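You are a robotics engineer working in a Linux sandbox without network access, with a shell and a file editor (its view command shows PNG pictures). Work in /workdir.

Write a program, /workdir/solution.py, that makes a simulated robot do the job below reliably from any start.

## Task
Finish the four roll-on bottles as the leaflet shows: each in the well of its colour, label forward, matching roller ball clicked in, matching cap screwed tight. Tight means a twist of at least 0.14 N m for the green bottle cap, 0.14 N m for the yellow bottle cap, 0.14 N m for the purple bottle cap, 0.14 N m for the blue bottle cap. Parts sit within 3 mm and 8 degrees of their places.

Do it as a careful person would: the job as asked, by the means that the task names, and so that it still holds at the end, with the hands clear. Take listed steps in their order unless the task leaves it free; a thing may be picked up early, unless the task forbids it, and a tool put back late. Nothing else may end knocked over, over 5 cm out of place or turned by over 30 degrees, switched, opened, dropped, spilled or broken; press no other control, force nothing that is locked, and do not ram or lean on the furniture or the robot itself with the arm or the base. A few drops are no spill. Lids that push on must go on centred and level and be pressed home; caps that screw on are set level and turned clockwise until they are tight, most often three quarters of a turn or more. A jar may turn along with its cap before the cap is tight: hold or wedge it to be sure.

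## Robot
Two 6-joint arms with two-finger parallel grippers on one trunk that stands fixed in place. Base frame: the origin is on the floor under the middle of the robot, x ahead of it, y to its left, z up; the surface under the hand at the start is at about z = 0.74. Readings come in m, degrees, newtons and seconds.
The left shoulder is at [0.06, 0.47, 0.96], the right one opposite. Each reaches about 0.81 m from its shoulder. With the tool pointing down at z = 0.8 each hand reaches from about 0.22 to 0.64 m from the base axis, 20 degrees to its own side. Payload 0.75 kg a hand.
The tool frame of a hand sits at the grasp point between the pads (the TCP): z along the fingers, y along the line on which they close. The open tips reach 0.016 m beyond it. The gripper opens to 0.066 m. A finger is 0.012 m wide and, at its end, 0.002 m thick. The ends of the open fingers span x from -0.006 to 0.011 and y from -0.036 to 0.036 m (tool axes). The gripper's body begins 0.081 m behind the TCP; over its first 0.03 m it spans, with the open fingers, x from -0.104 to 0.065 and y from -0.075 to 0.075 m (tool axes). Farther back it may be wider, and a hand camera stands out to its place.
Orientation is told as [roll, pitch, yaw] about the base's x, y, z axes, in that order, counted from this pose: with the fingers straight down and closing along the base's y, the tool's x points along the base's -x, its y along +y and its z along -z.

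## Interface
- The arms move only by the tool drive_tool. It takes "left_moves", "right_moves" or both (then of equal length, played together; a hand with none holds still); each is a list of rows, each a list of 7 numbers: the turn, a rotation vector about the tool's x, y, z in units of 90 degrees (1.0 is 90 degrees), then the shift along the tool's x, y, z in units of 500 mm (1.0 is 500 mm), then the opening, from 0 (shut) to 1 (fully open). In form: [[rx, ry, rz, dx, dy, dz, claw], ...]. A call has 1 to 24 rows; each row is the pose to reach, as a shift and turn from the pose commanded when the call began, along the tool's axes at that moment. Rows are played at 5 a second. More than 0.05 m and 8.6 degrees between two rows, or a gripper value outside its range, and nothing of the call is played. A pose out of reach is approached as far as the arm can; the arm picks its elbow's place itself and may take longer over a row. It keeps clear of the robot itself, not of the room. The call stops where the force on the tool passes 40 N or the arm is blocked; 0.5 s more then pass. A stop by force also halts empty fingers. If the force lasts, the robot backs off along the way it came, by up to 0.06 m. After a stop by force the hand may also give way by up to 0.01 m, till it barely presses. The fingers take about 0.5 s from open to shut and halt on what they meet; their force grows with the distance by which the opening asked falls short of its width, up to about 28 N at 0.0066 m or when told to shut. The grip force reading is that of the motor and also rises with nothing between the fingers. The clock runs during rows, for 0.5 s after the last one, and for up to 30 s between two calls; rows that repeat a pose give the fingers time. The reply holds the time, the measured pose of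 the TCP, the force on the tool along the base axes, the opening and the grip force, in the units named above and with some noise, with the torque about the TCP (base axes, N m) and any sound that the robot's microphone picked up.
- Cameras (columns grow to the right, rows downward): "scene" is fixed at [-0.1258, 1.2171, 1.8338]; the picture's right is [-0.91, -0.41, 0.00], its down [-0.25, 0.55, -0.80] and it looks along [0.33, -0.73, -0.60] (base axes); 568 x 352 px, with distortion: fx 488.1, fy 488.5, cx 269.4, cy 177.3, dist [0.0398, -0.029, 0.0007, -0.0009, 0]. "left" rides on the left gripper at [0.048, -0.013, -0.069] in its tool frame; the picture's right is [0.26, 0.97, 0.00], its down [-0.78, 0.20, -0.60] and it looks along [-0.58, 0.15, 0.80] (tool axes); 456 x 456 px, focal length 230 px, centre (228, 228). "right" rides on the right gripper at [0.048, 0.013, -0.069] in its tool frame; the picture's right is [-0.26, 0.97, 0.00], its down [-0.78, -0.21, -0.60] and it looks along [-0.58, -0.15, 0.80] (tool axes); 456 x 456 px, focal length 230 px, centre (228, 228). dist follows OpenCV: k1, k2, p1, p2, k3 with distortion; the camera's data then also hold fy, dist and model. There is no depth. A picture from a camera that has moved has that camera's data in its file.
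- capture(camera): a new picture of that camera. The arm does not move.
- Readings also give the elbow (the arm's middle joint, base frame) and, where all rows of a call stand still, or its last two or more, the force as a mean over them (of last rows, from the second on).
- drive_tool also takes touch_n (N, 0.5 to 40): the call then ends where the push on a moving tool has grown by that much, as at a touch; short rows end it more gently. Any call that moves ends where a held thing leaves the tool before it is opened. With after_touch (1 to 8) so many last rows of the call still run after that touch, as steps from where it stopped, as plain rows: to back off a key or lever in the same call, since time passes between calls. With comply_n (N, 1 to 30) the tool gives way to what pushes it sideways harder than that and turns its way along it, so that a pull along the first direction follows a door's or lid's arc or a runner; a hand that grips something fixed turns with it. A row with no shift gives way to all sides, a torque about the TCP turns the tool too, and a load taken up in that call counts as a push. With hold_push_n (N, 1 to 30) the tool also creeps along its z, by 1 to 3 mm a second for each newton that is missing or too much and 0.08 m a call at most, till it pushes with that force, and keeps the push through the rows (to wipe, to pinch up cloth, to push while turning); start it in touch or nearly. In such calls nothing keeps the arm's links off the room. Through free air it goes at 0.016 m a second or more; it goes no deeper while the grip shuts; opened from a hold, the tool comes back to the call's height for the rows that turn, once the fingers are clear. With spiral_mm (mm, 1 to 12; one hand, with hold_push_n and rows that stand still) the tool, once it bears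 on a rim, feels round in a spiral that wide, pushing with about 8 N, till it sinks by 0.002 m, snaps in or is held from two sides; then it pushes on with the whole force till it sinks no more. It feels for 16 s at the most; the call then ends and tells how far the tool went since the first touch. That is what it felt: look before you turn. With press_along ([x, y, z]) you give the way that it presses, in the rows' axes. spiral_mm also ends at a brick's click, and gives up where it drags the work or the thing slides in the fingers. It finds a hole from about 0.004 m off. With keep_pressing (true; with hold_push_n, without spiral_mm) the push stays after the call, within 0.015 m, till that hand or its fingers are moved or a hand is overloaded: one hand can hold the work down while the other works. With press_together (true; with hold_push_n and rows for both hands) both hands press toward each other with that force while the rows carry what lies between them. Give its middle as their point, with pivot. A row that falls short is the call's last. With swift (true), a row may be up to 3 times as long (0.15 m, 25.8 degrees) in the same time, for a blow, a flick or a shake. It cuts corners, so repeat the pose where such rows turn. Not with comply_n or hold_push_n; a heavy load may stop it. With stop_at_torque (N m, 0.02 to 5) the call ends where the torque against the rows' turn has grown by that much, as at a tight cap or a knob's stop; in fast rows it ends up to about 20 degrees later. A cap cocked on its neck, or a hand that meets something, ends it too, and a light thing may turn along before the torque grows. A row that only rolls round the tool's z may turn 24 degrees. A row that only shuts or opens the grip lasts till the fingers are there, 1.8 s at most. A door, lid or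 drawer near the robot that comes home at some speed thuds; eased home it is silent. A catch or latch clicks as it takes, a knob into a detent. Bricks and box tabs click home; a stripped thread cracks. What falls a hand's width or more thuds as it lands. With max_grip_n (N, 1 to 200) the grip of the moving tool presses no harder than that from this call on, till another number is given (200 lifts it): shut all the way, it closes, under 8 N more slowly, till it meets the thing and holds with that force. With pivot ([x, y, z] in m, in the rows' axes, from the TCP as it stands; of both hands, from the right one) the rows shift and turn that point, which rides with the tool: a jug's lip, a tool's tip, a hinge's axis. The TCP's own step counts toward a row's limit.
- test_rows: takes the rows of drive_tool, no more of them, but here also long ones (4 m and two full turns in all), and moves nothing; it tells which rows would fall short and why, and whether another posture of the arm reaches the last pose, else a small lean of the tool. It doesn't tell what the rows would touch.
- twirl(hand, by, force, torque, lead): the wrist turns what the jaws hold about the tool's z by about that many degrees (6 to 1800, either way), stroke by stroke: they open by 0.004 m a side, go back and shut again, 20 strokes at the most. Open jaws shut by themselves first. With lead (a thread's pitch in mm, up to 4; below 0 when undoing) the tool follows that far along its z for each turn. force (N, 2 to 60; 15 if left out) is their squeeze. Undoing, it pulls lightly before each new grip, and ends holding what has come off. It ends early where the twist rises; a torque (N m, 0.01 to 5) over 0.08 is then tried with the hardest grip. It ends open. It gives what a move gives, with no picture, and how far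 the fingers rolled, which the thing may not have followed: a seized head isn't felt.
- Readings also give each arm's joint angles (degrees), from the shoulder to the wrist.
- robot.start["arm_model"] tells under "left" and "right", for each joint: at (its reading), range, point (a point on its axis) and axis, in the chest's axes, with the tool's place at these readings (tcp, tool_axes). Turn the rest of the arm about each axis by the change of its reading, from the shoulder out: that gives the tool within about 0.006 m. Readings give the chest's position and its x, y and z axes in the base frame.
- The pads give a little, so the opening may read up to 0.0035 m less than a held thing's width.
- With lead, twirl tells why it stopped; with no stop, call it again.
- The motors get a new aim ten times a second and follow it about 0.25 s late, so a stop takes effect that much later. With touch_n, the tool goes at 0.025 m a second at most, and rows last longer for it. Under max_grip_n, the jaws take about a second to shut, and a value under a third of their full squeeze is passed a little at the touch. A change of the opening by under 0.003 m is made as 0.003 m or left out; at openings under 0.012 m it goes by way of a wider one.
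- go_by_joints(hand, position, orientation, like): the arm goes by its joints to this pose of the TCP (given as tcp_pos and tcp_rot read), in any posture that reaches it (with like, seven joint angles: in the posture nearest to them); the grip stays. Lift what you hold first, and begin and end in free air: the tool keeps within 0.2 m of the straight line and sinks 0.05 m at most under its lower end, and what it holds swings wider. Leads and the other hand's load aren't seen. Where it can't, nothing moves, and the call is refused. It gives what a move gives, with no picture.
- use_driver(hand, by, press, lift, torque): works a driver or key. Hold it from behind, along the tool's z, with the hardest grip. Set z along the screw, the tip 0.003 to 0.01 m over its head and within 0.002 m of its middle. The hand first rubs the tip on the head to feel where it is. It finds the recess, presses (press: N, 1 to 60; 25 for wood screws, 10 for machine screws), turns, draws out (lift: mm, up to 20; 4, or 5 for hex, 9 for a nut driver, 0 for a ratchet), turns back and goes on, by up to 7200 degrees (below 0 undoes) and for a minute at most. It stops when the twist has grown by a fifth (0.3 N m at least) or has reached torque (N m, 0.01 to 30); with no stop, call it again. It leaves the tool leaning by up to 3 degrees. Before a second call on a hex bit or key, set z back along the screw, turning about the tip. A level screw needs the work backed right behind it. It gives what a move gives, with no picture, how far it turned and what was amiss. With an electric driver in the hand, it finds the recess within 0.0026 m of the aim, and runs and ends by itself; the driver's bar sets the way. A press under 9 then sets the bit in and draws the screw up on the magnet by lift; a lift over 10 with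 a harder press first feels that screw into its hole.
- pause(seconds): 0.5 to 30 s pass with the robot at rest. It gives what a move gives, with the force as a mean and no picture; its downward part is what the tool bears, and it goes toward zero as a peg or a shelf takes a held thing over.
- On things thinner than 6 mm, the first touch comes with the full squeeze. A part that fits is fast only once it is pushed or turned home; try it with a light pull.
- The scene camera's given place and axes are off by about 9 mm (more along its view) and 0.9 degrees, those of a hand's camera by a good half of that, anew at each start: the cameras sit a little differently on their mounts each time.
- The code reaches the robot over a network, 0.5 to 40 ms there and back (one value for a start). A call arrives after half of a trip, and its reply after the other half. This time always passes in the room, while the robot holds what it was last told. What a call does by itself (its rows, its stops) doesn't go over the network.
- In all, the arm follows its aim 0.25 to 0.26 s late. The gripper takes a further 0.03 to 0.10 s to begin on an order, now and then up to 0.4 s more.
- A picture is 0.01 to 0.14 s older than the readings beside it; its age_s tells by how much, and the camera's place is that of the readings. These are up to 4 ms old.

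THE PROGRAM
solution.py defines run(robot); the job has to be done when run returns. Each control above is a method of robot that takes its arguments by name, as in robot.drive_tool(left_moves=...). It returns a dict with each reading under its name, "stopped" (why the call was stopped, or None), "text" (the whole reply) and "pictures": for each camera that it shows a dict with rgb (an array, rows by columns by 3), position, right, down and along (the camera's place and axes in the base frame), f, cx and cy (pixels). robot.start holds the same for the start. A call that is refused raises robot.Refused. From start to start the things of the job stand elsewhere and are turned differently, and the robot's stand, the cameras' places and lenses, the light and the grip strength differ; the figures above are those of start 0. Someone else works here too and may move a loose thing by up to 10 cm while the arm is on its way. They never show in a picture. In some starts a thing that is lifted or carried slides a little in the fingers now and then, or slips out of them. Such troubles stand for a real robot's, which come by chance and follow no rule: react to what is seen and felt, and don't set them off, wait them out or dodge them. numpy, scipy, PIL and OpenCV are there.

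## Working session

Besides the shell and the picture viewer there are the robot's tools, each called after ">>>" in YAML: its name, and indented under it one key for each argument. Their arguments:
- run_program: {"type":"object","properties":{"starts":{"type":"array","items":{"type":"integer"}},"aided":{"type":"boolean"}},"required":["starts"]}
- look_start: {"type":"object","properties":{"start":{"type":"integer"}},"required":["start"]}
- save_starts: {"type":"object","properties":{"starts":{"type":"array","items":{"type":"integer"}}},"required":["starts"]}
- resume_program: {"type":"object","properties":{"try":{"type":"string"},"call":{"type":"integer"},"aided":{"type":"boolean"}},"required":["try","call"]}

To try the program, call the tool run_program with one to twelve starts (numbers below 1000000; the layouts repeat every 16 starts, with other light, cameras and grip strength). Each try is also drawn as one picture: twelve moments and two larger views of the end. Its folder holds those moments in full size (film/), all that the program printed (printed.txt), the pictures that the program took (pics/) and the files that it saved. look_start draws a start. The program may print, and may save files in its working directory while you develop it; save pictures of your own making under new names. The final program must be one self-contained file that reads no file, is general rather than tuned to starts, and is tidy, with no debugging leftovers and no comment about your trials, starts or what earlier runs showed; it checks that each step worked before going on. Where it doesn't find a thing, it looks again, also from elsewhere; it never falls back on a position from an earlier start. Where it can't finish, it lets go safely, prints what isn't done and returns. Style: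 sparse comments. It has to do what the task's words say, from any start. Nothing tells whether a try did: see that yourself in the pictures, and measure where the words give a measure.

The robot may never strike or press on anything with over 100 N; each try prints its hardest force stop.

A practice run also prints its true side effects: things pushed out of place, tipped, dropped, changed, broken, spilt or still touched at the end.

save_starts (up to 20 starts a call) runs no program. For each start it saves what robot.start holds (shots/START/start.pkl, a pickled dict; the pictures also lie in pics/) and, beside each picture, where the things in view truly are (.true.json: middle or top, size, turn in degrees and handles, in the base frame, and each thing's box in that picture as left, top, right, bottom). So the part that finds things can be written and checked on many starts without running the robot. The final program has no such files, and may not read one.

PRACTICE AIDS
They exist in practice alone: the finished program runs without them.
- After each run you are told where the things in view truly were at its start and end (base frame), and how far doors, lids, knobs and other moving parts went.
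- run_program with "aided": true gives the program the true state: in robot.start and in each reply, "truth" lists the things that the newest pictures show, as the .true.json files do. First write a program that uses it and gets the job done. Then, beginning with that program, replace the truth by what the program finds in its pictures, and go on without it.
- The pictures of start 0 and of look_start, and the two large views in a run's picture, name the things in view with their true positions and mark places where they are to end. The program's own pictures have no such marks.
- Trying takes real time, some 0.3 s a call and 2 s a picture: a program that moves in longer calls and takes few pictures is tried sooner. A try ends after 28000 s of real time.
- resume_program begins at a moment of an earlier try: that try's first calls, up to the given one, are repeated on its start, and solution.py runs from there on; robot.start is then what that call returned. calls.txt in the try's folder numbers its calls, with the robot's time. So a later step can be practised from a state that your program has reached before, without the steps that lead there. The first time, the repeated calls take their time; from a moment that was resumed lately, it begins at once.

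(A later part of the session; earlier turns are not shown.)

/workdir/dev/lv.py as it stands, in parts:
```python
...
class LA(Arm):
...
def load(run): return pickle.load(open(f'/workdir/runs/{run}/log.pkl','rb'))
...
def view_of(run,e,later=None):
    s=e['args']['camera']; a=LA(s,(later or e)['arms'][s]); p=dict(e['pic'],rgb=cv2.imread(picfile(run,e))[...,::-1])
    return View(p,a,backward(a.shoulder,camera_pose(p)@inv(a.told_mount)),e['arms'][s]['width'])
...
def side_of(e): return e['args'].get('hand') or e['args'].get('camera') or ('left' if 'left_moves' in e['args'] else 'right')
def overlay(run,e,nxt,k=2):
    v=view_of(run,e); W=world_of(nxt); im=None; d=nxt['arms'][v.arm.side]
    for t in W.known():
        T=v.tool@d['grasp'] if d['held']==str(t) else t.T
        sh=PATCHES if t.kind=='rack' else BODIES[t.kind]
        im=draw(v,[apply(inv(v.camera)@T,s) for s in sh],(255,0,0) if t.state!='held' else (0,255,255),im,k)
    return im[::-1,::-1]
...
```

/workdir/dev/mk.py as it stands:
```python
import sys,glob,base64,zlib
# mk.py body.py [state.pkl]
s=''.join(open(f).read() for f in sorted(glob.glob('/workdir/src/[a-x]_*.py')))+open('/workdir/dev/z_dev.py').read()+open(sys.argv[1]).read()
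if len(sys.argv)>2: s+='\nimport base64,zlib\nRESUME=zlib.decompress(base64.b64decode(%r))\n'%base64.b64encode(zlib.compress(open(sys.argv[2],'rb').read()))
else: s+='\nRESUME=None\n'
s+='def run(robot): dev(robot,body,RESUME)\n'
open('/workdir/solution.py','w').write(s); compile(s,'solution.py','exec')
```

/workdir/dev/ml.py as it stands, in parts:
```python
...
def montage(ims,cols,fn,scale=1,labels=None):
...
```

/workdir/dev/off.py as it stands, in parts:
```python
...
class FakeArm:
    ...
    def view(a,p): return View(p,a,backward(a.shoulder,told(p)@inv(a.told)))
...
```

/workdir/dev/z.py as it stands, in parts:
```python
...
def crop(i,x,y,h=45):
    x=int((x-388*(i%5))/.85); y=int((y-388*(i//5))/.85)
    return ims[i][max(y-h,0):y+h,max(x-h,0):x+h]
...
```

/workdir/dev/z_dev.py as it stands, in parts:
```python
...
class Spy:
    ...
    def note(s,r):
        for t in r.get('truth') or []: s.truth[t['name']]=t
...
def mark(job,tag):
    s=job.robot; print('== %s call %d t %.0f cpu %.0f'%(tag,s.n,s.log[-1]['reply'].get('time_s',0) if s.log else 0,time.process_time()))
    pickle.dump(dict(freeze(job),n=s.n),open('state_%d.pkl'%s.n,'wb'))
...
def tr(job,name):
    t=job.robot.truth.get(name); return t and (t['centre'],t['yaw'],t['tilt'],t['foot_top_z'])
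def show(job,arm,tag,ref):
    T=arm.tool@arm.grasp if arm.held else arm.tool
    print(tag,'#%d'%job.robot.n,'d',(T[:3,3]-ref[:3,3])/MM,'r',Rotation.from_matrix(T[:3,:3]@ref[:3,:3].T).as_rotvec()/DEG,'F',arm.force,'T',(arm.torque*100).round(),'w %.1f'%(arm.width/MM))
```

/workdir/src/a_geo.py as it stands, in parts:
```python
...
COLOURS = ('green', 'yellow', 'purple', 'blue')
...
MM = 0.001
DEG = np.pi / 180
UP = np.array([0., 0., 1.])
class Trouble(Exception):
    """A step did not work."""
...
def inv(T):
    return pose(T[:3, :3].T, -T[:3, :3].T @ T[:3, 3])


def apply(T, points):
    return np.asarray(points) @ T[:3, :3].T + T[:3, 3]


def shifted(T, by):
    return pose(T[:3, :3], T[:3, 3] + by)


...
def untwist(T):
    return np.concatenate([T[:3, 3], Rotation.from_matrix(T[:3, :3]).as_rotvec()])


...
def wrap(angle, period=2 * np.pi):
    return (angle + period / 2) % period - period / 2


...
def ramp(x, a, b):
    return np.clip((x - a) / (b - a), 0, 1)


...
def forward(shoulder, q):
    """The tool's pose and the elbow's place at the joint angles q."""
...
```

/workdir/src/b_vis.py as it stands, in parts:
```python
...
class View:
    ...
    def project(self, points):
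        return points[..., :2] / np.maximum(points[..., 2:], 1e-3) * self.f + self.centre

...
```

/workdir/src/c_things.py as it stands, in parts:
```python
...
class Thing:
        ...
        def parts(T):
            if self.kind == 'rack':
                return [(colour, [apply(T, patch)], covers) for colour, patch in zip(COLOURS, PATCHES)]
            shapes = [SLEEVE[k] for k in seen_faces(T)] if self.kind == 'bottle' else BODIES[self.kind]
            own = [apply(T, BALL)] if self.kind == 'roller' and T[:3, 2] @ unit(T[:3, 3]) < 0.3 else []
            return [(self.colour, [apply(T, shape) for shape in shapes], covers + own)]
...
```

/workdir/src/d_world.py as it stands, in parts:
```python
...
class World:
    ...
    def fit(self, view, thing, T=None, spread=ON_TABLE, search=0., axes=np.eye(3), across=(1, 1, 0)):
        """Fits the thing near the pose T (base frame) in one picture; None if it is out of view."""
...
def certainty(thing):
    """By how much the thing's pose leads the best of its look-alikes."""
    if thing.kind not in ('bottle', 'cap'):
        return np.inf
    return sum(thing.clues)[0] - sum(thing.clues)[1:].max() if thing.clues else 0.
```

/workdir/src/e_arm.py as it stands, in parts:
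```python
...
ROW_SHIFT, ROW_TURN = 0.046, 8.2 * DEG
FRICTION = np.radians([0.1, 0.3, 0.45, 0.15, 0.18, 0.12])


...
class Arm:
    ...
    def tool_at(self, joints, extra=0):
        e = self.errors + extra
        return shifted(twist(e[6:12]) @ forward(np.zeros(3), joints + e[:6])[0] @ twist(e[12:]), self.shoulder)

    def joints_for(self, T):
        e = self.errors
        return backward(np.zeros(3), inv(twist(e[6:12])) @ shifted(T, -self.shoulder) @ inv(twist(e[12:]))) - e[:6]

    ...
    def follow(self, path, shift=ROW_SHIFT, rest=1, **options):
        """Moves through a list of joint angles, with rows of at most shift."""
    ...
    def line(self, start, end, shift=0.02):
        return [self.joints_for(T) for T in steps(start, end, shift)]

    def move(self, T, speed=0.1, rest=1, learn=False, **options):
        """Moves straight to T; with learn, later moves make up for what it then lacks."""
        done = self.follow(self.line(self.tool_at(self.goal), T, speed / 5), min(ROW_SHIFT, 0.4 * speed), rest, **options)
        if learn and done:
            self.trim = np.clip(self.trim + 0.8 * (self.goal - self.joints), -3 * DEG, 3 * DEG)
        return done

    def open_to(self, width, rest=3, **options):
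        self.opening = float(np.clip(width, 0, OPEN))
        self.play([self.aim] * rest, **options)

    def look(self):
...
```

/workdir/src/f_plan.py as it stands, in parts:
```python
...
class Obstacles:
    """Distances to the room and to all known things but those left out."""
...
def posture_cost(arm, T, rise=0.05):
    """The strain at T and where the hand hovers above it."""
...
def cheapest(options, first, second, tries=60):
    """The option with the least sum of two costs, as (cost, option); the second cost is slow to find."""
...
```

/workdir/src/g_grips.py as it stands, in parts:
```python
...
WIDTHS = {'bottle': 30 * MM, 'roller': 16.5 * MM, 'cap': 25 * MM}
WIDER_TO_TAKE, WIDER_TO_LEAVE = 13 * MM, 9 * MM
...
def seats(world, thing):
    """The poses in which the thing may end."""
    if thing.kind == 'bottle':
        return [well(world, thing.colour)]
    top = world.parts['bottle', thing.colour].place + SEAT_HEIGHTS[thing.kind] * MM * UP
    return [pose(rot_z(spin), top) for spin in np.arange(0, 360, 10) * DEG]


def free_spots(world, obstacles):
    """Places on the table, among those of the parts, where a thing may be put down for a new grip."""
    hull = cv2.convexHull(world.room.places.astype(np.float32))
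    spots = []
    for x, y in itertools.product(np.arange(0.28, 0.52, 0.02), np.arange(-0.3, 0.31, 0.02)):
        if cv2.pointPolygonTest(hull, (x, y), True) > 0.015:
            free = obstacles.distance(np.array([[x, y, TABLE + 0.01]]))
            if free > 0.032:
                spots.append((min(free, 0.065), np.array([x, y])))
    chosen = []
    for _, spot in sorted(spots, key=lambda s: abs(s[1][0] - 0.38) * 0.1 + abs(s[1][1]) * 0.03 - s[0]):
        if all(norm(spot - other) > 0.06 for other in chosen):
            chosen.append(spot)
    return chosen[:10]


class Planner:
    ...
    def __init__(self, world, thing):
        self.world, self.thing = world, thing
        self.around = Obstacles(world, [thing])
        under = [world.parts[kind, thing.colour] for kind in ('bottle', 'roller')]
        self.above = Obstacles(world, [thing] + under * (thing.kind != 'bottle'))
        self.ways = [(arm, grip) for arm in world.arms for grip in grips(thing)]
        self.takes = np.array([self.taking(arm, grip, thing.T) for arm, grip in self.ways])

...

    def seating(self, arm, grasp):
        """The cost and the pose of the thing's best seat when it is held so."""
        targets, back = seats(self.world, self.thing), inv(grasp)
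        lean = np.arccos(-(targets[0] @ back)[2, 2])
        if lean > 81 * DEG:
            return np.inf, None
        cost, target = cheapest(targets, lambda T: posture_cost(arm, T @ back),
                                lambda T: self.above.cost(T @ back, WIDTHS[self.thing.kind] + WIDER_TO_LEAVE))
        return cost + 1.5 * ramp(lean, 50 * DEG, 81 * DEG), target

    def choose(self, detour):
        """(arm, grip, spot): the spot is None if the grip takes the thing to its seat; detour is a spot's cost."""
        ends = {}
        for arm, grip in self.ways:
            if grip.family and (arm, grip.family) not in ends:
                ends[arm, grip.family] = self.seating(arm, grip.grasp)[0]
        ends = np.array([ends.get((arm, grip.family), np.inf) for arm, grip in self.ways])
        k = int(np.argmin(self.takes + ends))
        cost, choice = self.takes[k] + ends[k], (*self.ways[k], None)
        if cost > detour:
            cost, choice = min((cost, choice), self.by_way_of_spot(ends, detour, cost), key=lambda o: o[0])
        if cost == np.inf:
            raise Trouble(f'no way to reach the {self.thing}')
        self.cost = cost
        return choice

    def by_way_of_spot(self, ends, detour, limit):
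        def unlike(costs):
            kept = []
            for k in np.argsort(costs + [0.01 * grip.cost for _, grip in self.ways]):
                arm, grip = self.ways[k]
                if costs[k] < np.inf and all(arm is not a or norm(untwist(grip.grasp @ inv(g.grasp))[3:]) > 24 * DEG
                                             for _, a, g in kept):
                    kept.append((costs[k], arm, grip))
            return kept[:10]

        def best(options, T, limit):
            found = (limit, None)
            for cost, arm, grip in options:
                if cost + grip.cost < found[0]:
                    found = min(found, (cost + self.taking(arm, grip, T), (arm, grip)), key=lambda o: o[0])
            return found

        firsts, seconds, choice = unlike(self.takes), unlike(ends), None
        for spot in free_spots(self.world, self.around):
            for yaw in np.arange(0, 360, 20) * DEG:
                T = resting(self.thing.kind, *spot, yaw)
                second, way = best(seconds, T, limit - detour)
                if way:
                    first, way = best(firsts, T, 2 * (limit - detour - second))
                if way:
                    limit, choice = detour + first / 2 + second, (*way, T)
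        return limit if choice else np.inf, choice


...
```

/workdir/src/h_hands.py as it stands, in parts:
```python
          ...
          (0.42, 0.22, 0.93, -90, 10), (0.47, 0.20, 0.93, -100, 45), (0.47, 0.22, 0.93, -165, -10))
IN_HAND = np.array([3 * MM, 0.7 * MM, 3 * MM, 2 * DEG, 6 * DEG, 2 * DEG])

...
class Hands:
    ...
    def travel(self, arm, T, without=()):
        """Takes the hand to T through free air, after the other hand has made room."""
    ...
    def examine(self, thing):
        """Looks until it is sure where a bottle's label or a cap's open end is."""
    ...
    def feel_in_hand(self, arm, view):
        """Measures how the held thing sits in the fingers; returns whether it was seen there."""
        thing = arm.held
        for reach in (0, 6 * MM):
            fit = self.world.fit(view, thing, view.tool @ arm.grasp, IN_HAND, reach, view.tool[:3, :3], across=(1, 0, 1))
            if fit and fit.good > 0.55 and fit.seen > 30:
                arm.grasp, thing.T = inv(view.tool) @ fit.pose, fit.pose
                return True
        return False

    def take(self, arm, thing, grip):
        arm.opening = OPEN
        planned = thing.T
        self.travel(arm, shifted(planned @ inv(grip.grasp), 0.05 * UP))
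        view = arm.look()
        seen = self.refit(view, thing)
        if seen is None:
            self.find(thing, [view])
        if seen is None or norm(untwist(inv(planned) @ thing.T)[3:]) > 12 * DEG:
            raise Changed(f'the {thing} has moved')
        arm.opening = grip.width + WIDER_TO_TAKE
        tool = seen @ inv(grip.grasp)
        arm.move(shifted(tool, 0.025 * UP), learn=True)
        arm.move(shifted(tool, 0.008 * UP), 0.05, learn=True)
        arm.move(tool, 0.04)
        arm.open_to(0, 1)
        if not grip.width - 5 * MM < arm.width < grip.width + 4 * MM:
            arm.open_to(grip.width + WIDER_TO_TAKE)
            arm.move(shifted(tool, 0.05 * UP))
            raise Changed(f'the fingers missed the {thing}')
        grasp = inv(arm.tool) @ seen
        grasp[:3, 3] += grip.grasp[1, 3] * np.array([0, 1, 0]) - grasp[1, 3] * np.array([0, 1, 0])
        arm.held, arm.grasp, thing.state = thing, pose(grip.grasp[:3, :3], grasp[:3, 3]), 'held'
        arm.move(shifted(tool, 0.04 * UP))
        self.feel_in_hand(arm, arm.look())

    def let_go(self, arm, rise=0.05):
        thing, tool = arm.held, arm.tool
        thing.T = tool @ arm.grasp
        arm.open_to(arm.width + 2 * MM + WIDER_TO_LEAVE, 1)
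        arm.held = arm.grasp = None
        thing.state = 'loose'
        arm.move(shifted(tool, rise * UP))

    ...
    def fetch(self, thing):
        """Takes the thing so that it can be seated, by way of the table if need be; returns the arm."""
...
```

>>> resume_program:
  try: "009_start1"
  call: 198
  aided: true

```text
start 1: the program ran to its end; ended at 340 s after 23 calls; force stops 0; side effects: none; picture: runs/010_start1/film.png
truly, at the start (base frame, m): bottle rack middle [0.455, -0.058, 0.756], turned -90.0 degrees; green roll-on bottle middle [0.34, -0.043, 0.777], turned -12.0 degrees; yellow roll-on bottle middle [0.675, 0.22, 0.777], turned -41.0 degrees; purple roll-on bottle middle [0.439, 0.229, 0.777], turned 44.0 degrees; blue roll-on bottle middle [0.333, 0.198, 0.777], turned 49.0 degrees; green roller ball insert middle [0.394, 0.175, 0.748], turned 129.0 degrees; green bottle cap middle [0.352, -0.246, 0.752], turned -87.0 degrees; yellow roller ball insert middle [0.545, 0.189, 0.749], turned -134.0 degrees; yellow bottle cap middle [0.545, -0.249, 0.752], turned -145.0 degrees; purple roller ball insert middle [0.457, -0.228, 0.749], turned 107.0 degrees; purple bottle cap middle [0.298, -0.302, 0.752], turned 123.0 degrees; blue roller ball insert middle [0.529, 0.103, 0.748], turned 83.0 degrees; blue bottle cap middle [0.316, 0.04, 0.752], turned 19.0 degrees; warmer chimney middle [0.34, -0.42, 0.767], turned -90.0 degrees; brass collar middle [0.435, -0.385, 0.747], turned -90.0 degrees; melting cup middle [0.54, -0.415, 0.762], turned -90.0 degrees
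truly, at the end (base frame, m): bottle rack middle [0.455, -0.058, 0.756], turned -90.0 degrees; green roll-on bottle middle [0.461, 0.025, 0.787], turned -90.0 degrees; yellow roll-on bottle middle [0.461, -0.03, 0.787], turned -89.0 degrees; purple roll-on bottle middle [0.462, -0.085, 0.787], turned -90.0 degrees; blue roll-on bottle middle [0.462, -0.14, 0.787], turned -90.0 degrees; green roller ball insert middle [0.461, 0.025, 0.828], turned 164.0 degrees; green bottle cap middle [0.352, -0.246, 0.752], turned -87.0 degrees; yellow roller ball insert middle [0.545, 0.189, 0.749], turned -134.0 degrees; yellow bottle cap middle [0.545, -0.249, 0.752], turned -145.0 degrees; purple roller ball insert middle [0.457, -0.228, 0.749], turned 107.0 degrees; purple bottle cap middle [0.298, -0.302, 0.752], turned 123.0 degrees; blue roller ball insert middle [0.529, 0.103, 0.748], turned 83.0 degrees; roller holder middle [0.575, -0.04, 0.746], turned -90.0 degrees; warmer chimney middle [0.34, -0.42, 0.767], turned -90.0 degrees; tea light middle [0.33, -0.51, 0.748], turned -90.0 degrees; roll-on leaflet middle [0.739, -0.107, 0.873], turned -89.0 degrees
5])
   #205 drive_tool ['move:875', 'follow:868', 'play:839'] | 
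down -12 #205 d [ 4.1 -2.5 -0.7] r [-0.1 -1.3 -0.1] F [-4.5  6.6 10.4] T [ 7.  7. -7.] w 15.8
   #206 drive_tool ['move:875', 'follow:868', 'play:839'] | 
down -16 #206 d [ 4.9 -3.8 -0.8] r [-0.1 -1.7 -0.2] F [-5.7  8.2 12.3] T [11.  6. -2.] w 15.8
   #207 capture ['dev:1506', 'body:1521', 'look:885'] | taken
([0.463, 0.02, 0.829], 163.0, 0, [0.818, 0.841]) ([0.462, 0.023, 0.788], -90.0, 4, [0.75, 0.826])
   #208 drive_tool ['move:875', 'follow:868', 'play:839'] | heard: snap
down -20 #208 d [ 5.5 -4.2 -1.1] r [ 0.  -2.  -0.3] F [-6.8  8.8 16.8] T [19.  5.  1.] w 15.8
   #209 drive_tool ['move:875', 'follow:868', 'play:839'] | 
down -24 #209 d [ 6.5 -4.3 -1.1] r [ 0.2 -2.4 -0.4] F [-6.3  9.3 18.7] T [28.  1.  2.] w 15.8
   #210 capture ['dev:1506', 'body:1521', 'look:885'] | taken
([0.465, 0.02, 0.829], 163.0, 2, [0.817, 0.841]) ([0.462, 0.023, 0.788], -90.0, 6, [0.75, 0.827])
   #211 drive_tool ['move:875', 'follow:868', 'play:839'] | 
down -28 #211 d [ 7.9 -4.6 -1.1] r [ 0.2 -2.7 -0.4] F [-8.  11.5 20.7] T [32.  4.  7.] w 15.8
   #212 drive_tool ['move:875', 'follow:868', 'play:839'] | 
down -32 #212 d [ 8.6 -4.9 -1. ] r [ 0.2 -3.1 -0.5] F [-9.  13.9 22.9] T [38.  3.  2.] w 15.8
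   #213 capture ['dev:1506', 'body:1521', 'look:885'] | taken
([0.466, 0.019, 0.829], 163.0, 4, [0.817, 0.841]) ([0.463, 0.022, 0.789], -90.0, 7, [0.749, 0.828])
   #214 drive_tool ['move:875', 'follow:868', 'play:839'] | 
down -36 #214 d [11.1 -5.1 -0.9] r [ 0.  -3.5 -0.4] F [-11.9  14.   26. ] T [45.  3.  6.] w 15.8
   #215 drive_tool ['move:875', 'follow:868', 'play:839'] | 
down -40 #215 d [13.  -5.2 -0.5] r [-0.  -3.9 -0.4] F [-10.7  12.9  27.3] T [50. -3. 13.] w 15.8
   #216 capture ['dev:1506', 'body:1521', 'look:885'] | taken
([0.471, 0.019, 0.83], 163.0, 7, [0.817, 0.842]) ([0.465, 0.022, 0.79], -90.0, 9, [0.75, 0.83])
   #217 capture ['dev:1506', 'body:1523', 'look:885'] | taken
([0.471, 0.019, 0.83], 163.0, 7, [0.817, 0.842]) ([0.465, 0.022, 0.79], -90.0, 9, [0.75, 0.83])
   #218 drive_tool ['move:875', 'follow:868', 'play:839'] | 
back #218 d [-0.2  0.9 -0.9] r [-0.3 -0.2  0.6] F [ 4.2 -6.9 -5.3] T [ -2. -15.   6.] w 15.8
   #219 drive_tool ['let_go:1407', 'open_to:882', 'play:839'] | 
   #220 drive_tool ['move:875', 'follow:868', 'play:839'] | 
   #221 capture ['dev:1506', 'body:1525', 'look:885'] | taken
([0.461, 0.025, 0.828], 164.0, 0, [0.816, 0.839]) ([0.461, 0.025, 0.787], -90.0, 0, [0.75, 0.824])
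```

```bash
cd /workdir && cat > dev/t27.py <<'E'
exec(open('dev/lv.py').read().split("if __name__")[0])
def jac(a,q):
    T=forward(a.shoulder,q)[0]; J=[]
    for e in np.eye(6):
        M=forward(a.shoulder,q+1e-6*e)[0]; J.append([*(M-T)[:3,3],*(M[:3,:3]@T[:3,:3].T)[[2,0,1],[1,2,0]]])
    return np.array(J).T/1e-6
for run,lo,hi in (('010_start1',199,218),('008_start1',144,148),('008_start0',79,83)):
  for e in load(run):
    if e['name']=='drive_tool' and lo<=e['n']<=hi:
        s=side_of(e); a=LA(s,e['arms'][s]); a.note(e['reply']); d=e['arms'][s]
        tau=jac(a,a.joints).T@np.concatenate([a.force,a.torque])
        print(e['n'],'dq',(a.joints-a.goal-d['trim']-d['way']*0)/DEG,'tau',tau,'way',d['way'].astype(int))
E
python3 dev/t27.py
```

```text
199 dq [ 0.06 -0.11  0.54 -0.01 -0.29 -0.24] tau [ 0.17 -1.21 -0.53  0.14  0.33 -0.05] way [-1  1  1  1 -1 -1]
200 dq [ 0.04 -0.09  0.61  0.11 -0.15 -0.23] tau [ 0.31 -1.63 -0.29  0.1   0.67 -0.05] way [-1  1  1  1 -1 -1]
202 dq [ 0.06  0.02 -0.33 -0.13  0.06  0.29] tau [ 0.7  -1.46  0.58 -0.17  1.01  0.02] way [-1  1 -1  1 -1 -1]
203 dq [ 0.04 -0.25 -0.42  0.09  0.25  0.51] tau [ 1.04 -3.42 -0.23  0.21  1.5   0.07] way [-1  1 -1  1 -1 -1]
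205 dq [ 0.08 -0.55 -0.46  0.31  0.44  0.64] tau [ 0.56 -4.81 -0.82  0.47  1.73  0.1 ] way [-1  1 -1  1 -1 -1]
206 dq [ 0.04 -0.75 -0.67  0.49  0.64  0.87] tau [ 0.71 -5.62 -0.82  0.49  2.17  0.11] way [-1  1 -1  1 -1 -1]
208 dq [ 0.03 -1.08 -0.65  0.63  0.78  1.2 ] tau [ 0.5  -7.99 -1.86  0.92  2.66  0.16] way [-1  1 -1  1 -1 -1]
209 dq [ 0.04 -1.38 -0.64  0.84  1.05  1.49] tau [ 0.93 -8.99 -2.33  1.2   3.01  0.23] way [-1  1 -1  1 -1 -1]
211 dq [ 0.11 -1.68 -0.77  0.89  1.2   1.87] tau [ 1.12 -9.75 -2.14  1.13  3.53  0.24] way [-1  1 -1  1 -1 -1]
212 dq [ 0.13 -2.1  -0.65  1.06  1.29  2.04] tau [  1.59 -10.64  -2.04   1.2    4.09   0.32] way [-1  1 -1  1 -1 -1]
214 dq [ 0.28 -2.3  -0.91  1.19  1.47  2.23] tau [  0.43 -12.22  -2.58   1.38   4.31   0.36] way [-1  1 -1  1 -1 -1]
215 dq [ 0.41 -2.64 -0.94  1.42  1.59  2.39] tau [  0.61 -13.18  -3.44   1.73   4.41   0.38] way [-1  1 -1  1 -1 -1]
218 dq [-0.04  0.15  0.19 -0.25  0.21 -0.66] tau [-0.8   1.87 -0.83  0.22 -1.35 -0.05] way [-1 -1  1 -1  1  1]
144 dq [-0.05  0.    0.61  0.07 -0.37 -0.  ] tau [-0.21  0.08  0.74 -0.08  0.67  0.01] way [ 1  1  1 -1 -1  1]
145 dq [-0.06  0.06  0.37  0.07  0.06  0.1 ] tau [-0.06  0.1   0.7   0.02  0.68  0.03] way [ 1  1  1 -1 -1  1]
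147 dq [ 0.   -0.5   0.35  0.04  0.38  0.19] tau [-0.33 -6.79 -3.08  0.08  0.65  0.02] way [ 1  1  1 -1 -1  1]
148 dq [ 0.03 -1.74 -0.16 -0.02  1.78  0.04] tau [  0.49 -11.47  -1.24   0.32   4.77  -0.07] way [ 1  1  1 -1 -1  1]
79 dq [-0.01 -0.21  0.13 -0.03 -0.03 -0.05] tau [-0.93  0.33 -1.23 -0.07 -1.67 -0.04] way [-1 -1  1  1 -1 -1]
80 dq [ 0.01  0.09  0.25 -0.28 -0.35  0.08] tau [ 0.26 -1.25 -0.67  0.21  0.03 -0.  ] way [-1  1  1  1 -1 -1]
82 dq [-0.18 -0.49  0.24  0.21  0.34  0.33] tau [ 0.04 -5.18 -1.    0.48  1.85  0.11] way [-1  1  1  1 -1 -1]
83 dq [ 0.04 -1.1  -0.95  0.52  0.79  1.27] tau [ 1.35 -7.25 -1.73  0.96  2.5   0.16] way [-1  1 -1  1 -1 -1]
```

```bash
cd /workdir && python3 - <<'E'
s=open('src/e_arm.py').read()
s=s.replace("FRICTION = np.radians([0.1, 0.3, 0.45, 0.15, 0.18, 0.12])","FRICTION = np.radians([0.1, 0.3, 0.45, 0.15, 0.18, 0.12])\nGIVE = np.radians([0.4, 0.25, 0.33, 0.87, 0.36, 6.2])")
s=s.replace("""    def open_to(self""","""    def jacobian(self, joints):
        T = self.tool_at(joints)
        moved = [self.tool_at(joints + 1e-6 * e) for e in np.eye(6)]
        return np.array([[*(M - T)[:3, 3], *(M[:3, :3] @ T[:3, :3].T)[[2, 0, 1], [1, 2, 0]]] for M in moved]).T / 1e-6

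    def straining(self, T, push, point, torque=0.):
        \"\"\"The joint angles to aim at so that the tool, held at T, pushes down on the point and twists about it.\"\"\"
        joints, force = self.joints_for(T), -push * UP
        return joints + GIVE * (self.jacobian(joints).T @ [*force, *(np.cross(point - T[:3, 3], force) + torque * UP)])

    def press(self, T, push, point):
        return self.follow([self.straining(T, push, point)], 0.005, 2)

    def heard(self, sound):
        return any(line.startswith('heard') and sound in line for line in self.reply['text'].splitlines())

    def open_to(self""")
open('src/e_arm.py','w').write(s)

s=open('src/g_grips.py').read()
a=s.index("    def seating(self, arm, grasp):"); b=s.index("    def by_way_of_spot")
s=s[:a]+'''    def choose(self, detour):
        """(arm, grip, spot): the spot is None if the grip takes the thing to its seat; detour is a spot's cost."""
        ends, above = {}, above_seat(self.world, self.thing)
        for arm, grip in self.ways:
            if grip.family and (arm, grip.family) not in ends:
                ends[arm, grip.family] = seating(self.world, self.thing, arm, grip.grasp, above)[0]
        ends = np.array([ends.get((arm, grip.family), np.inf) for arm, grip in self.ways])
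        ends[ends > 5] = np.inf
        k = int(np.argmin(self.takes + ends))
        cost, choice = self.takes[k] + ends[k], (*self.ways[k], None)
        if cost > detour:
            cost, choice = min((cost, choice), self.by_way_of_spot(ends, detour, cost), key=lambda o: o[0])
        if cost == np.inf:
            raise Trouble(f'no way to reach the {self.thing}')
        self.cost = cost
        return choice

'''+s[b:]
s=s.replace("""        under = [world.parts[kind, thing.colour] for kind in ('bottle', 'roller')]
        self.above = Obstacles(world, [thing] + under * (thing.kind != 'bottle'))
""","")
s=s.replace("def free_spots(",'''def above_seat(world, thing):
    return Obstacles(world, [world.parts[kind, thing.colour] for kind in ('bottle', 'roller', thing.kind)
                             if thing.kind != 'bottle' or kind == 'bottle'])


def seating(world, thing, arm, grasp, obstacles):
    """The cost and the pose of the thing's best seat when it is held so."""
    targets, back = seats(world, thing), inv(grasp)
    lean = np.arccos(-(targets[0] @ back)[2, 2])
    if lean > 88 * DEG:
        return np.inf, None
    cost, target = cheapest(targets, lambda T: posture_cost(arm, T @ back),
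                            lambda T: obstacles.cost(T @ back, WIDTHS[thing.kind] + WIDER_TO_LEAVE))
    return cost + 1.5 * ramp(lean, 50 * DEG, 75 * DEG) + 4 * ramp(lean, 72 * DEG, 82 * DEG), target


def free_spots(''')
open('src/g_grips.py','w').write(s)
s=open('src/h_hands.py').read()
s=s.replace("IN_HAND = np.array([3 * MM, 0.7 * MM, 3 * MM, 2 * DEG, 6 * DEG, 2 * DEG])","IN_HAND = np.array([0.8 * MM, 0.5 * MM, 0.8 * MM, 1.5 * DEG, 2 * DEG, 1.5 * DEG])\nSLID = np.array([4 * MM, 0.5 * MM, 4 * MM, 2 * DEG, 12 * DEG, 2 * DEG])")
a=s.index("        thing = arm.held\n        for reach in (0, 6 * MM):"); b=s.index("    def take(self")
s=s[:a]+'''        thing, tool = arm.held, view.tool
        fits = [self.world.fit(view, thing, tool @ arm.grasp, spread, reach, tool[:3, :3], (1, 0, 1))
                for spread, reach in ((IN_HAND, 0), (SLID, 0), (SLID, 9 * MM))]
        scores = [fit.good - 0.06 * k if fit and fit.seen > 30 else 0 for k, fit in enumerate(fits)]
        if max(scores) > 0.5:
            thing.T = fits[int(np.argmax(scores))].pose
            arm.grasp = inv(tool) @ thing.T
        return max(scores) > 0.5

'''+s[b:]
open('src/h_hands.py','w').write(s)
E
cat > dev/b4.py <<'E'
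def roller(job,c):
    W=job.world; r=W.parts['roller',c]; b=W.parts['bottle',c]
    arm=job.fetch(r); g0=arm.grasp
    _,seat=seating(W,r,arm,arm.grasp,above_seat(W,r))
    job.travel(arm,shifted(seat@inv(arm.grasp),.03*UP))
    v=arm.look(); ok=job.feel_in_hand(arm,v); print(c,'in hand',ok,untwist(arm.grasp@inv(g0))[3:]/DEG,(arm.grasp-g0)[:3,3]/MM,'lean',np.arccos(-arm.tool[2,2])/DEG*np.sign(-arm.tool[2,0]))
    tool=seat@inv(arm.grasp)
    arm.move(shifted(tool,.02*UP),learn=True); arm.move(shifted(tool,.011*UP),.04,learn=True); show(job,arm,'over',seat)
    v=arm.look(); print(tr(job,c+' roller ball insert'),tr(job,c+' roll-on bottle'))
    arm.move(tool,.03); show(job,arm,'down',seat)
    at=arm.tool
    for F in (10,14,18,22,26,30):
        arm.press(at,F,seat[:3,3]); show(job,arm,'press %d'%F,seat)
        if arm.heard('snap'): break
    arm.look(); print(tr(job,c+' roller ball insert'),tr(job,c+' roll-on bottle'))
    arm.move(arm.tool,.03); show(job,arm,'ease',seat)
    job.let_go(arm); r.state='fitted'; r.T=seat
    arm.look(); print(tr(job,c+' roller ball insert'),tr(job,c+' roll-on bottle'))
    mark(job,c+' roller')
def body(job):
    W=job.world
    for c in COLOURS: roller(job,c)
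    for c in ('blue','purple'):
        r=W.parts['cap',c]; job.examine(r); print(c,r.yaw/DEG,certainty(r),tr(job,c+' bottle cap'))
        if abs(wrap(r.yaw-tr(job,c+' bottle cap')[1]*DEG))>1.5: print('differs')
    mark(job,'caps seen')
E
python3 dev/mk.py dev/b4.py runs/008_start1/state_184.pkl
```

```text
(no output)
```

>>> resume_program:
  try: "008_start1"
  call: 184
  aided: true

```text
start 1: the program ran to its end; ended at 484 s after 116 calls; force stops 0; side effects: none; picture: runs/011_start1/film.png
truly, at the start (base frame, m): bottle rack middle [0.455, -0.058, 0.756], turned -90.0 degrees; green roll-on bottle middle [0.34, -0.043, 0.777], turned -12.0 degrees; yellow roll-on bottle middle [0.675, 0.22, 0.777], turned -41.0 degrees; purple roll-on bottle middle [0.439, 0.229, 0.777], turned 44.0 degrees; blue roll-on bottle middle [0.333, 0.198, 0.777], turned 49.0 degrees; green roller ball insert middle [0.394, 0.175, 0.748], turned 129.0 degrees; green bottle cap middle [0.352, -0.246, 0.752], turned -87.0 degrees; yellow roller ball insert middle [0.545, 0.189, 0.749], turned -134.0 degrees; yellow bottle cap middle [0.545, -0.249, 0.752], turned -145.0 degrees; purple roller ball insert middle [0.457, -0.228, 0.749], turned 107.0 degrees; purple bottle cap middle [0.298, -0.302, 0.752], turned 123.0 degrees; blue roller ball insert middle [0.529, 0.103, 0.748], turned 83.0 degrees; blue bottle cap middle [0.316, 0.04, 0.752], turned 19.0 degrees; warmer chimney middle [0.34, -0.42, 0.767], turned -90.0 degrees; brass collar middle [0.435, -0.385, 0.747], turned -90.0 degrees; melting cup middle [0.54, -0.415, 0.762], turned -90.0 degrees
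truly, at the end (base frame, m): bottle rack middle [0.455, -0.058, 0.756], turned -90.0 degrees; green roll-on bottle middle [0.46, 0.024, 0.787], turned -90.0 degrees; yellow roll-on bottle middle [0.461, -0.03, 0.787], turned -90.0 degrees; purple roll-on bottle middle [0.461, -0.086, 0.787], turned -90.0 degrees; blue roll-on bottle middle [0.462, -0.14, 0.787], turned -90.0 degrees; green roller ball insert middle [0.46, 0.024, 0.828], turned 165.0 degrees; green bottle cap middle [0.352, -0.246, 0.752], turned -87.0 degrees; yellow roller ball insert middle [0.461, -0.03, 0.828], turned 169.0 degrees; yellow bottle cap middle [0.545, -0.249, 0.752], turned -145.0 degrees; purple roller ball insert middle [0.464, -0.087, 0.831], turned -136.0 degrees; purple bottle cap middle [0.298, -0.302, 0.752], turned 123.0 degrees; blue roller ball insert middle [0.462, -0.14, 0.828], turned 172.0 degrees; blue bottle cap middle [0.316, 0.04, 0.752], turned 19.0 degrees; warmer chimney middle [0.34, -0.42, 0.767], turned -90.0 degrees; brass collar middle [0.435, -0.385, 0.747], turned -90.0 degrees; tea light middle [0.33, -0.51, 0.748], turned -90.0 degrees
9.0, 0, [0.75, 0.824])
ease #226 d [1.1 1.6 0.8] r [-0.3 -0.4  0.2] F [ 0.3 -0.7 -3.5] T [ -9.  15. -10.] w 15.7
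([0.461, -0.03, 0.828], 169.0, 0, [0.816, 0.839]) ([0.461, -0.03, 0.787], -90.0, 0, [0.75, 0.824])
== yellow roller call 229 t 0 cpu 2
purple in hand True [ 0.4 -7.3 -0.6] [-0.1 -0.1 -0.3] lean 61.21183073569906
over #257 d [0.9 1.8 9.4] r [0.2 0.2 0.2] F [-0.4 -0.3  1. ] T [ 8.  1. 14.] w 14.3
([0.462, -0.083, 0.837], -144.0, 8, [0.824, 0.85]) ([0.462, -0.085, 0.787], -90.0, 0, [0.75, 0.824])
down #259 d [1.9 1.1 7.8] r [ 0.5 -0.7 -0.2] F [-3.8  6.7  8.2] T [15.  3. 14.] w 14.3
press 10 #260 d [0.9 1.2 7. ] r [ 1.6 -1.2 -0.9] F [-0.6 -0.1 16.1] T [  5. -11.  -6.] w 14.3
press 14 #261 d [0.8 1.  6.6] r [ 1.8 -1.2 -1.1] F [ 2.8 -4.8 20.9] T [14. -1.  8.] w 14.3
press 18 #262 d [0.7 1.1 6.3] r [ 2.  -1.3 -1.2] F [ 0.   0.  25.8] T [ 15. -27. -16.] w 14.3
press 22 #263 d [2.6 4.3 2.5] r [ 1.7 -0.8 -0.6] F [ 4.5 -5.6 25.2] T [ 20. -13.   5.] w 14.3
press 26 #264 d [3.3 3.6 0.7] r [ 1.  -0.6 -0.7] F [ 10.2 -14.8  31.8] T [ -4. -18.  22.] w 14.3
press 30 #265 d [3.3 3.9 0.5] r [ 0.9 -0.7 -0.3] F [  9.4 -13.9  34.5] T [-20. -25.  20.] w 14.3
([0.463, -0.081, 0.832], -143.0, 27, [0.816, 0.848]) ([0.46, -0.083, 0.788], -90.0, 5, [0.749, 0.826])
ease #267 d [3.1 1.2 7. ] r [ 0.  -0.9 -0.5] F [ 0.   0.7 -2. ] T [-2.  1. -1.] w 14.3
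([0.464, -0.087, 0.831], -136.0, 27, [0.815, 0.846]) ([0.461, -0.086, 0.787], -90.0, 0, [0.75, 0.824])
== purple roller call 270 t 0 cpu 4
blue in hand True [0.2 2.8 0.3] [-1.2  0.   1.6] lean -69.87543799415317
over #283 d [ 0.9  0.3 11.2] r [-0.2  0.4  0.1] F [-2.8  6.9  2.5] T [ 3.  1. 11.] w 14.3
([0.461, -0.139, 0.839], 173.0, 3, [0.827, 0.851]) ([0.462, -0.14, 0.787], -90.0, 0, [0.75, 0.824])
down #285 d [1.5 0.  2. ] r [-0.2 -0.4 -0.1] F [-2.8  4.4  2.7] T [ 4.  5. 12.] w 14.3
press 10 #286 d [ 1.3  0.3 -0.4] r [ 0.3 -0.7 -0.5] F [ 3.8 -8.3 14.1] T [ -9. -22.  13.] w 14.3
([0.461, -0.139, 0.828], 172.0, 1, [0.816, 0.839]) ([0.462, -0.14, 0.787], -90.0, 1, [0.75, 0.824])
ease #288 d [ 1.  -0.4  4.3] r [-0.2 -1.  -0.6] F [ 1.6 -5.4 -4.6] T [13.  6. 18.] w 14.3
([0.462, -0.14, 0.828], 172.0, 0, [0.816, 0.839]) ([0.462, -0.14, 0.787], -90.0, 0, [0.75, 0.824])
== blue roller call 291 t 0 cpu 5
blue -159.71690738839354 1.3509162883245032 ([0.316, 0.04, 0.752], 19.0, 90, [0.74, 0.765])
differs
purple -57.030500919974635 1.1133087286648276 ([0.298, -0.302, 0.752], 123.0, 90, [0.74, 0.765])
differs
== caps seen call 300 t 0 cpu 6
```

```bash
cd /workdir && cat runs/011_start1/printed.txt | cut -c1-170
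```

```text
green in hand True [-0.2  0.   0.3] [-0.  -0.  -0.1] lean 59.80893188025275
over #198 d [-0.2  1.3  8.7] r [ 0.1  0.1 -0. ] F [-2.   1.2  2.2] T [ 5.  1. 14.] w 15.8
([0.459, 0.025, 0.837], 165.0, 0, [0.825, 0.848]) ([0.46, 0.024, 0.787], -90.0, 0, [0.75, 0.824])
down #200 d [ 1.4 -1.1  2.9] r [-0.4 -0.2  0.2] F [-2.4  4.9  2.4] T [ 6.  1. 16.] w 15.8
press 10 #201 d [ 1.8 -0.1  0.2] r [-0.1 -0.2  0.3] F [-0.9  0.2 14.5] T [ 1.  2. -5.] w 15.8
press 14 #202 d [ 1.4  0.5 -0.9] r [-0.  -0.2  0.3] F [ 1.  -1.7 18.8] T [  5. -15.   0.] w 15.8
([0.46, 0.024, 0.827], 165.0, 0, [0.816, 0.839]) ([0.46, 0.024, 0.787], -89.0, 0, [0.75, 0.824])
ease #204 d [2.2 0.3 2.5] r [-0.1 -0.3  0.7] F [-0.7  1.5 -4.2] T [ 8. 10. -3.] w 15.8
([0.461, 0.024, 0.828], 165.0, 0, [0.816, 0.839]) ([0.461, 0.024, 0.787], -90.0, 0, [0.75, 0.824])
== green roller call 207 t 0 cpu 1
yellow in hand True [-0.1 -0.   0.3] [ 0.1 -0.1 -0.1] lean 69.26904117597445
over #221 d [-0.1 -0.9 11.8] r [-0.3  0.1 -0.1] F [-1.5  3.7  2.1] T [0. 5. 5.] w 15.7
([0.46, -0.032, 0.84], 168.0, 1, [0.828, 0.851]) ([0.461, -0.03, 0.787], -89.0, 0, [0.75, 0.824])
down #223 d [1.4 0.8 0.9] r [-0.1 -0.   0.1] F [-2.1  5.4  3.4] T [-4.  4.  0.] w 15.7
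press 10 #224 d [ 1.3  1.3 -0.6] r [ 0.1 -0.5 -0.1] F [ 0.1 -3.1 15.5] T [-14. -13.  -9.] w 15.7
([0.46, -0.03, 0.828], 168.0, 0, [0.816, 0.839]) ([0.461, -0.03, 0.787], -89.0, 0, [0.75, 0.824])
ease #226 d [1.1 1.6 0.8] r [-0.3 -0.4  0.2] F [ 0.3 -0.7 -3.5] T [ -9.  15. -10.] w 15.7
([0.461, -0.03, 0.828], 169.0, 0, [0.816, 0.839]) ([0.461, -0.03, 0.787], -90.0, 0, [0.75, 0.824])
== yellow roller call 229 t 0 cpu 2
purple in hand True [ 0.4 -7.3 -0.6] [-0.1 -0.1 -0.3] lean 61.21183073569906
over #257 d [0.9 1.8 9.4] r [0.2 0.2 0.2] F [-0.4 -0.3  1. ] T [ 8.  1. 14.] w 14.3
([0.462, -0.083, 0.837], -144.0, 8, [0.824, 0.85]) ([0.462, -0.085, 0.787], -90.0, 0, [0.75, 0.824])
down #259 d [1.9 1.1 7.8] r [ 0.5 -0.7 -0.2] F [-3.8  6.7  8.2] T [15.  3. 14.] w 14.3
press 10 #260 d [0.9 1.2 7. ] r [ 1.6 -1.2 -0.9] F [-0.6 -0.1 16.1] T [  5. -11.  -6.] w 14.3
press 14 #261 d [0.8 1.  6.6] r [ 1.8 -1.2 -1.1] F [ 2.8 -4.8 20.9] T [14. -1.  8.] w 14.3
press 18 #262 d [0.7 1.1 6.3] r [ 2.  -1.3 -1.2] F [ 0.   0.  25.8] T [ 15. -27. -16.] w 14.3
press 22 #263 d [2.6 4.3 2.5] r [ 1.7 -0.8 -0.6] F [ 4.5 -5.6 25.2] T [ 20. -13.   5.] w 14.3
press 26 #264 d [3.3 3.6 0.7] r [ 1.  -0.6 -0.7] F [ 10.2 -14.8  31.8] T [ -4. -18.  22.] w 14.3
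press 30 #265 d [3.3 3.9 0.5] r [ 0.9 -0.7 -0.3] F [  9.4 -13.9  34.5] T [-20. -25.  20.] w 14.3
([0.463, -0.081, 0.832], -143.0, 27, [0.816, 0.848]) ([0.46, -0.083, 0.788], -90.0, 5, [0.749, 0.826])
ease #267 d [3.1 1.2 7. ] r [ 0.  -0.9 -0.5] F [ 0.   0.7 -2. ] T [-2.  1. -1.] w 14.3
([0.464, -0.087, 0.831], -136.0, 27, [0.815, 0.846]) ([0.461, -0.086, 0.787], -90.0, 0, [0.75, 0.824])
== purple roller call 270 t 0 cpu 4
blue in hand True [0.2 2.8 0.3] [-1.2  0.   1.6] lean -69.87543799415317
over #283 d [ 0.9  0.3 11.2] r [-0.2  0.4  0.1] F [-2.8  6.9  2.5] T [ 3.  1. 11.] w 14.3
([0.461, -0.139, 0.839], 173.0, 3, [0.827, 0.851]) ([0.462, -0.14, 0.787], -90.0, 0, [0.75, 0.824])
down #285 d [1.5 0.  2. ] r [-0.2 -0.4 -0.1] F [-2.8  4.4  2.7] T [ 4.  5. 12.] w 14.3
press 10 #286 d [ 1.3  0.3 -0.4] r [ 0.3 -0.7 -0.5] F [ 3.8 -8.3 14.1] T [ -9. -22.  13.] w 14.3
([0.461, -0.139, 0.828], 172.0, 1, [0.816, 0.839]) ([0.462, -0.14, 0.787], -90.0, 1, [0.75, 0.824])
ease #288 d [ 1.  -0.4  4.3] r [-0.2 -1.  -0.6] F [ 1.6 -5.4 -4.6] T [13.  6. 18.] w 14.3
([0.462, -0.14, 0.828], 172.0, 0, [0.816, 0.839]) ([0.462, -0.14, 0.787], -90.0, 0, [0.75, 0.824])
== blue roller call 291 t 0 cpu 5
blue -159.71690738839354 1.3509162883245032 ([0.316, 0.04, 0.752], 19.0, 90, [0.74, 0.765])
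differs
purple -57.030500919974635 1.1133087286648276 ([0.298, -0.302, 0.752], 123.0, 90, [0.74, 0.765])
differs
== caps seen call 300 t 0 cpu 6
```

```bash
cd /workdir && cat > dev/crop.py <<'E'
# crop.py run size n1 n2 ... : zoomed crops about the held thing or the TCP, plain and with overlay
exec(open('/workdir/dev/lv.py').read().split("if __name__")[0])
run=sys.argv[1]; h=int(sys.argv[2]); L=load(run); ims=[]; lab=[]; k=max(2,int(round(225/h)))
for i,e in enumerate(L):
    if e['name']=='capture' and str(e['n']) in sys.argv[3:]:
        v=view_of(run,e); c=v.project(apply(inv(v.arm.mount),[0,0,.014])); c=np.clip(c,h,456-h).astype(int)
        o=overlay(run,e,L[min(i+1,len(L)-1)],k)[::-1,::-1]; p=cv2.resize(((v.rgb/255)**.75*255).astype('u1'),None,fx=k,fy=k,interpolation=cv2.INTER_CUBIC)
        for im in (p,o): ims.append(im[(c[1]-h)*k:(c[1]+h)*k,(c[0]-h)*k:(c[0]+h)*k][::-1,::-1]); lab.append(e['n'])
montage(ims,4,'/workdir/v/a.png',1,lab)
E
python3 dev/lv.py 011_start1 230 300 | grep LOOK; python3 dev/crop.py 011_start1 56 253 255 258 266 278 281 
```

```text
232 LOOK right roller/fetch/take/look
238 LOOK right roller/fetch/take/look
246 LOOK left roller/fetch/take/look
252 LOOK left roller/fetch/take/look
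255 LOOK left roller/look
258 LOOK left roller/look
266 LOOK left roller/look
270 LOOK left roller/look
272 LOOK left roller/fetch/take/look
278 LOOK left roller/fetch/take/look
281 LOOK left roller/look
284 LOOK left roller/look
287 LOOK left roller/look
291 LOOK left roller/look
295 LOOK right examine/look_at/look
297 LOOK right examine/look_at/look
300 LOOK right examine/look_at/look
```

```bash
cd /workdir && python3 dev/crop.py 011_start1 56 252 255 258 278 281 284 297 300
```

```text
(no output)
```

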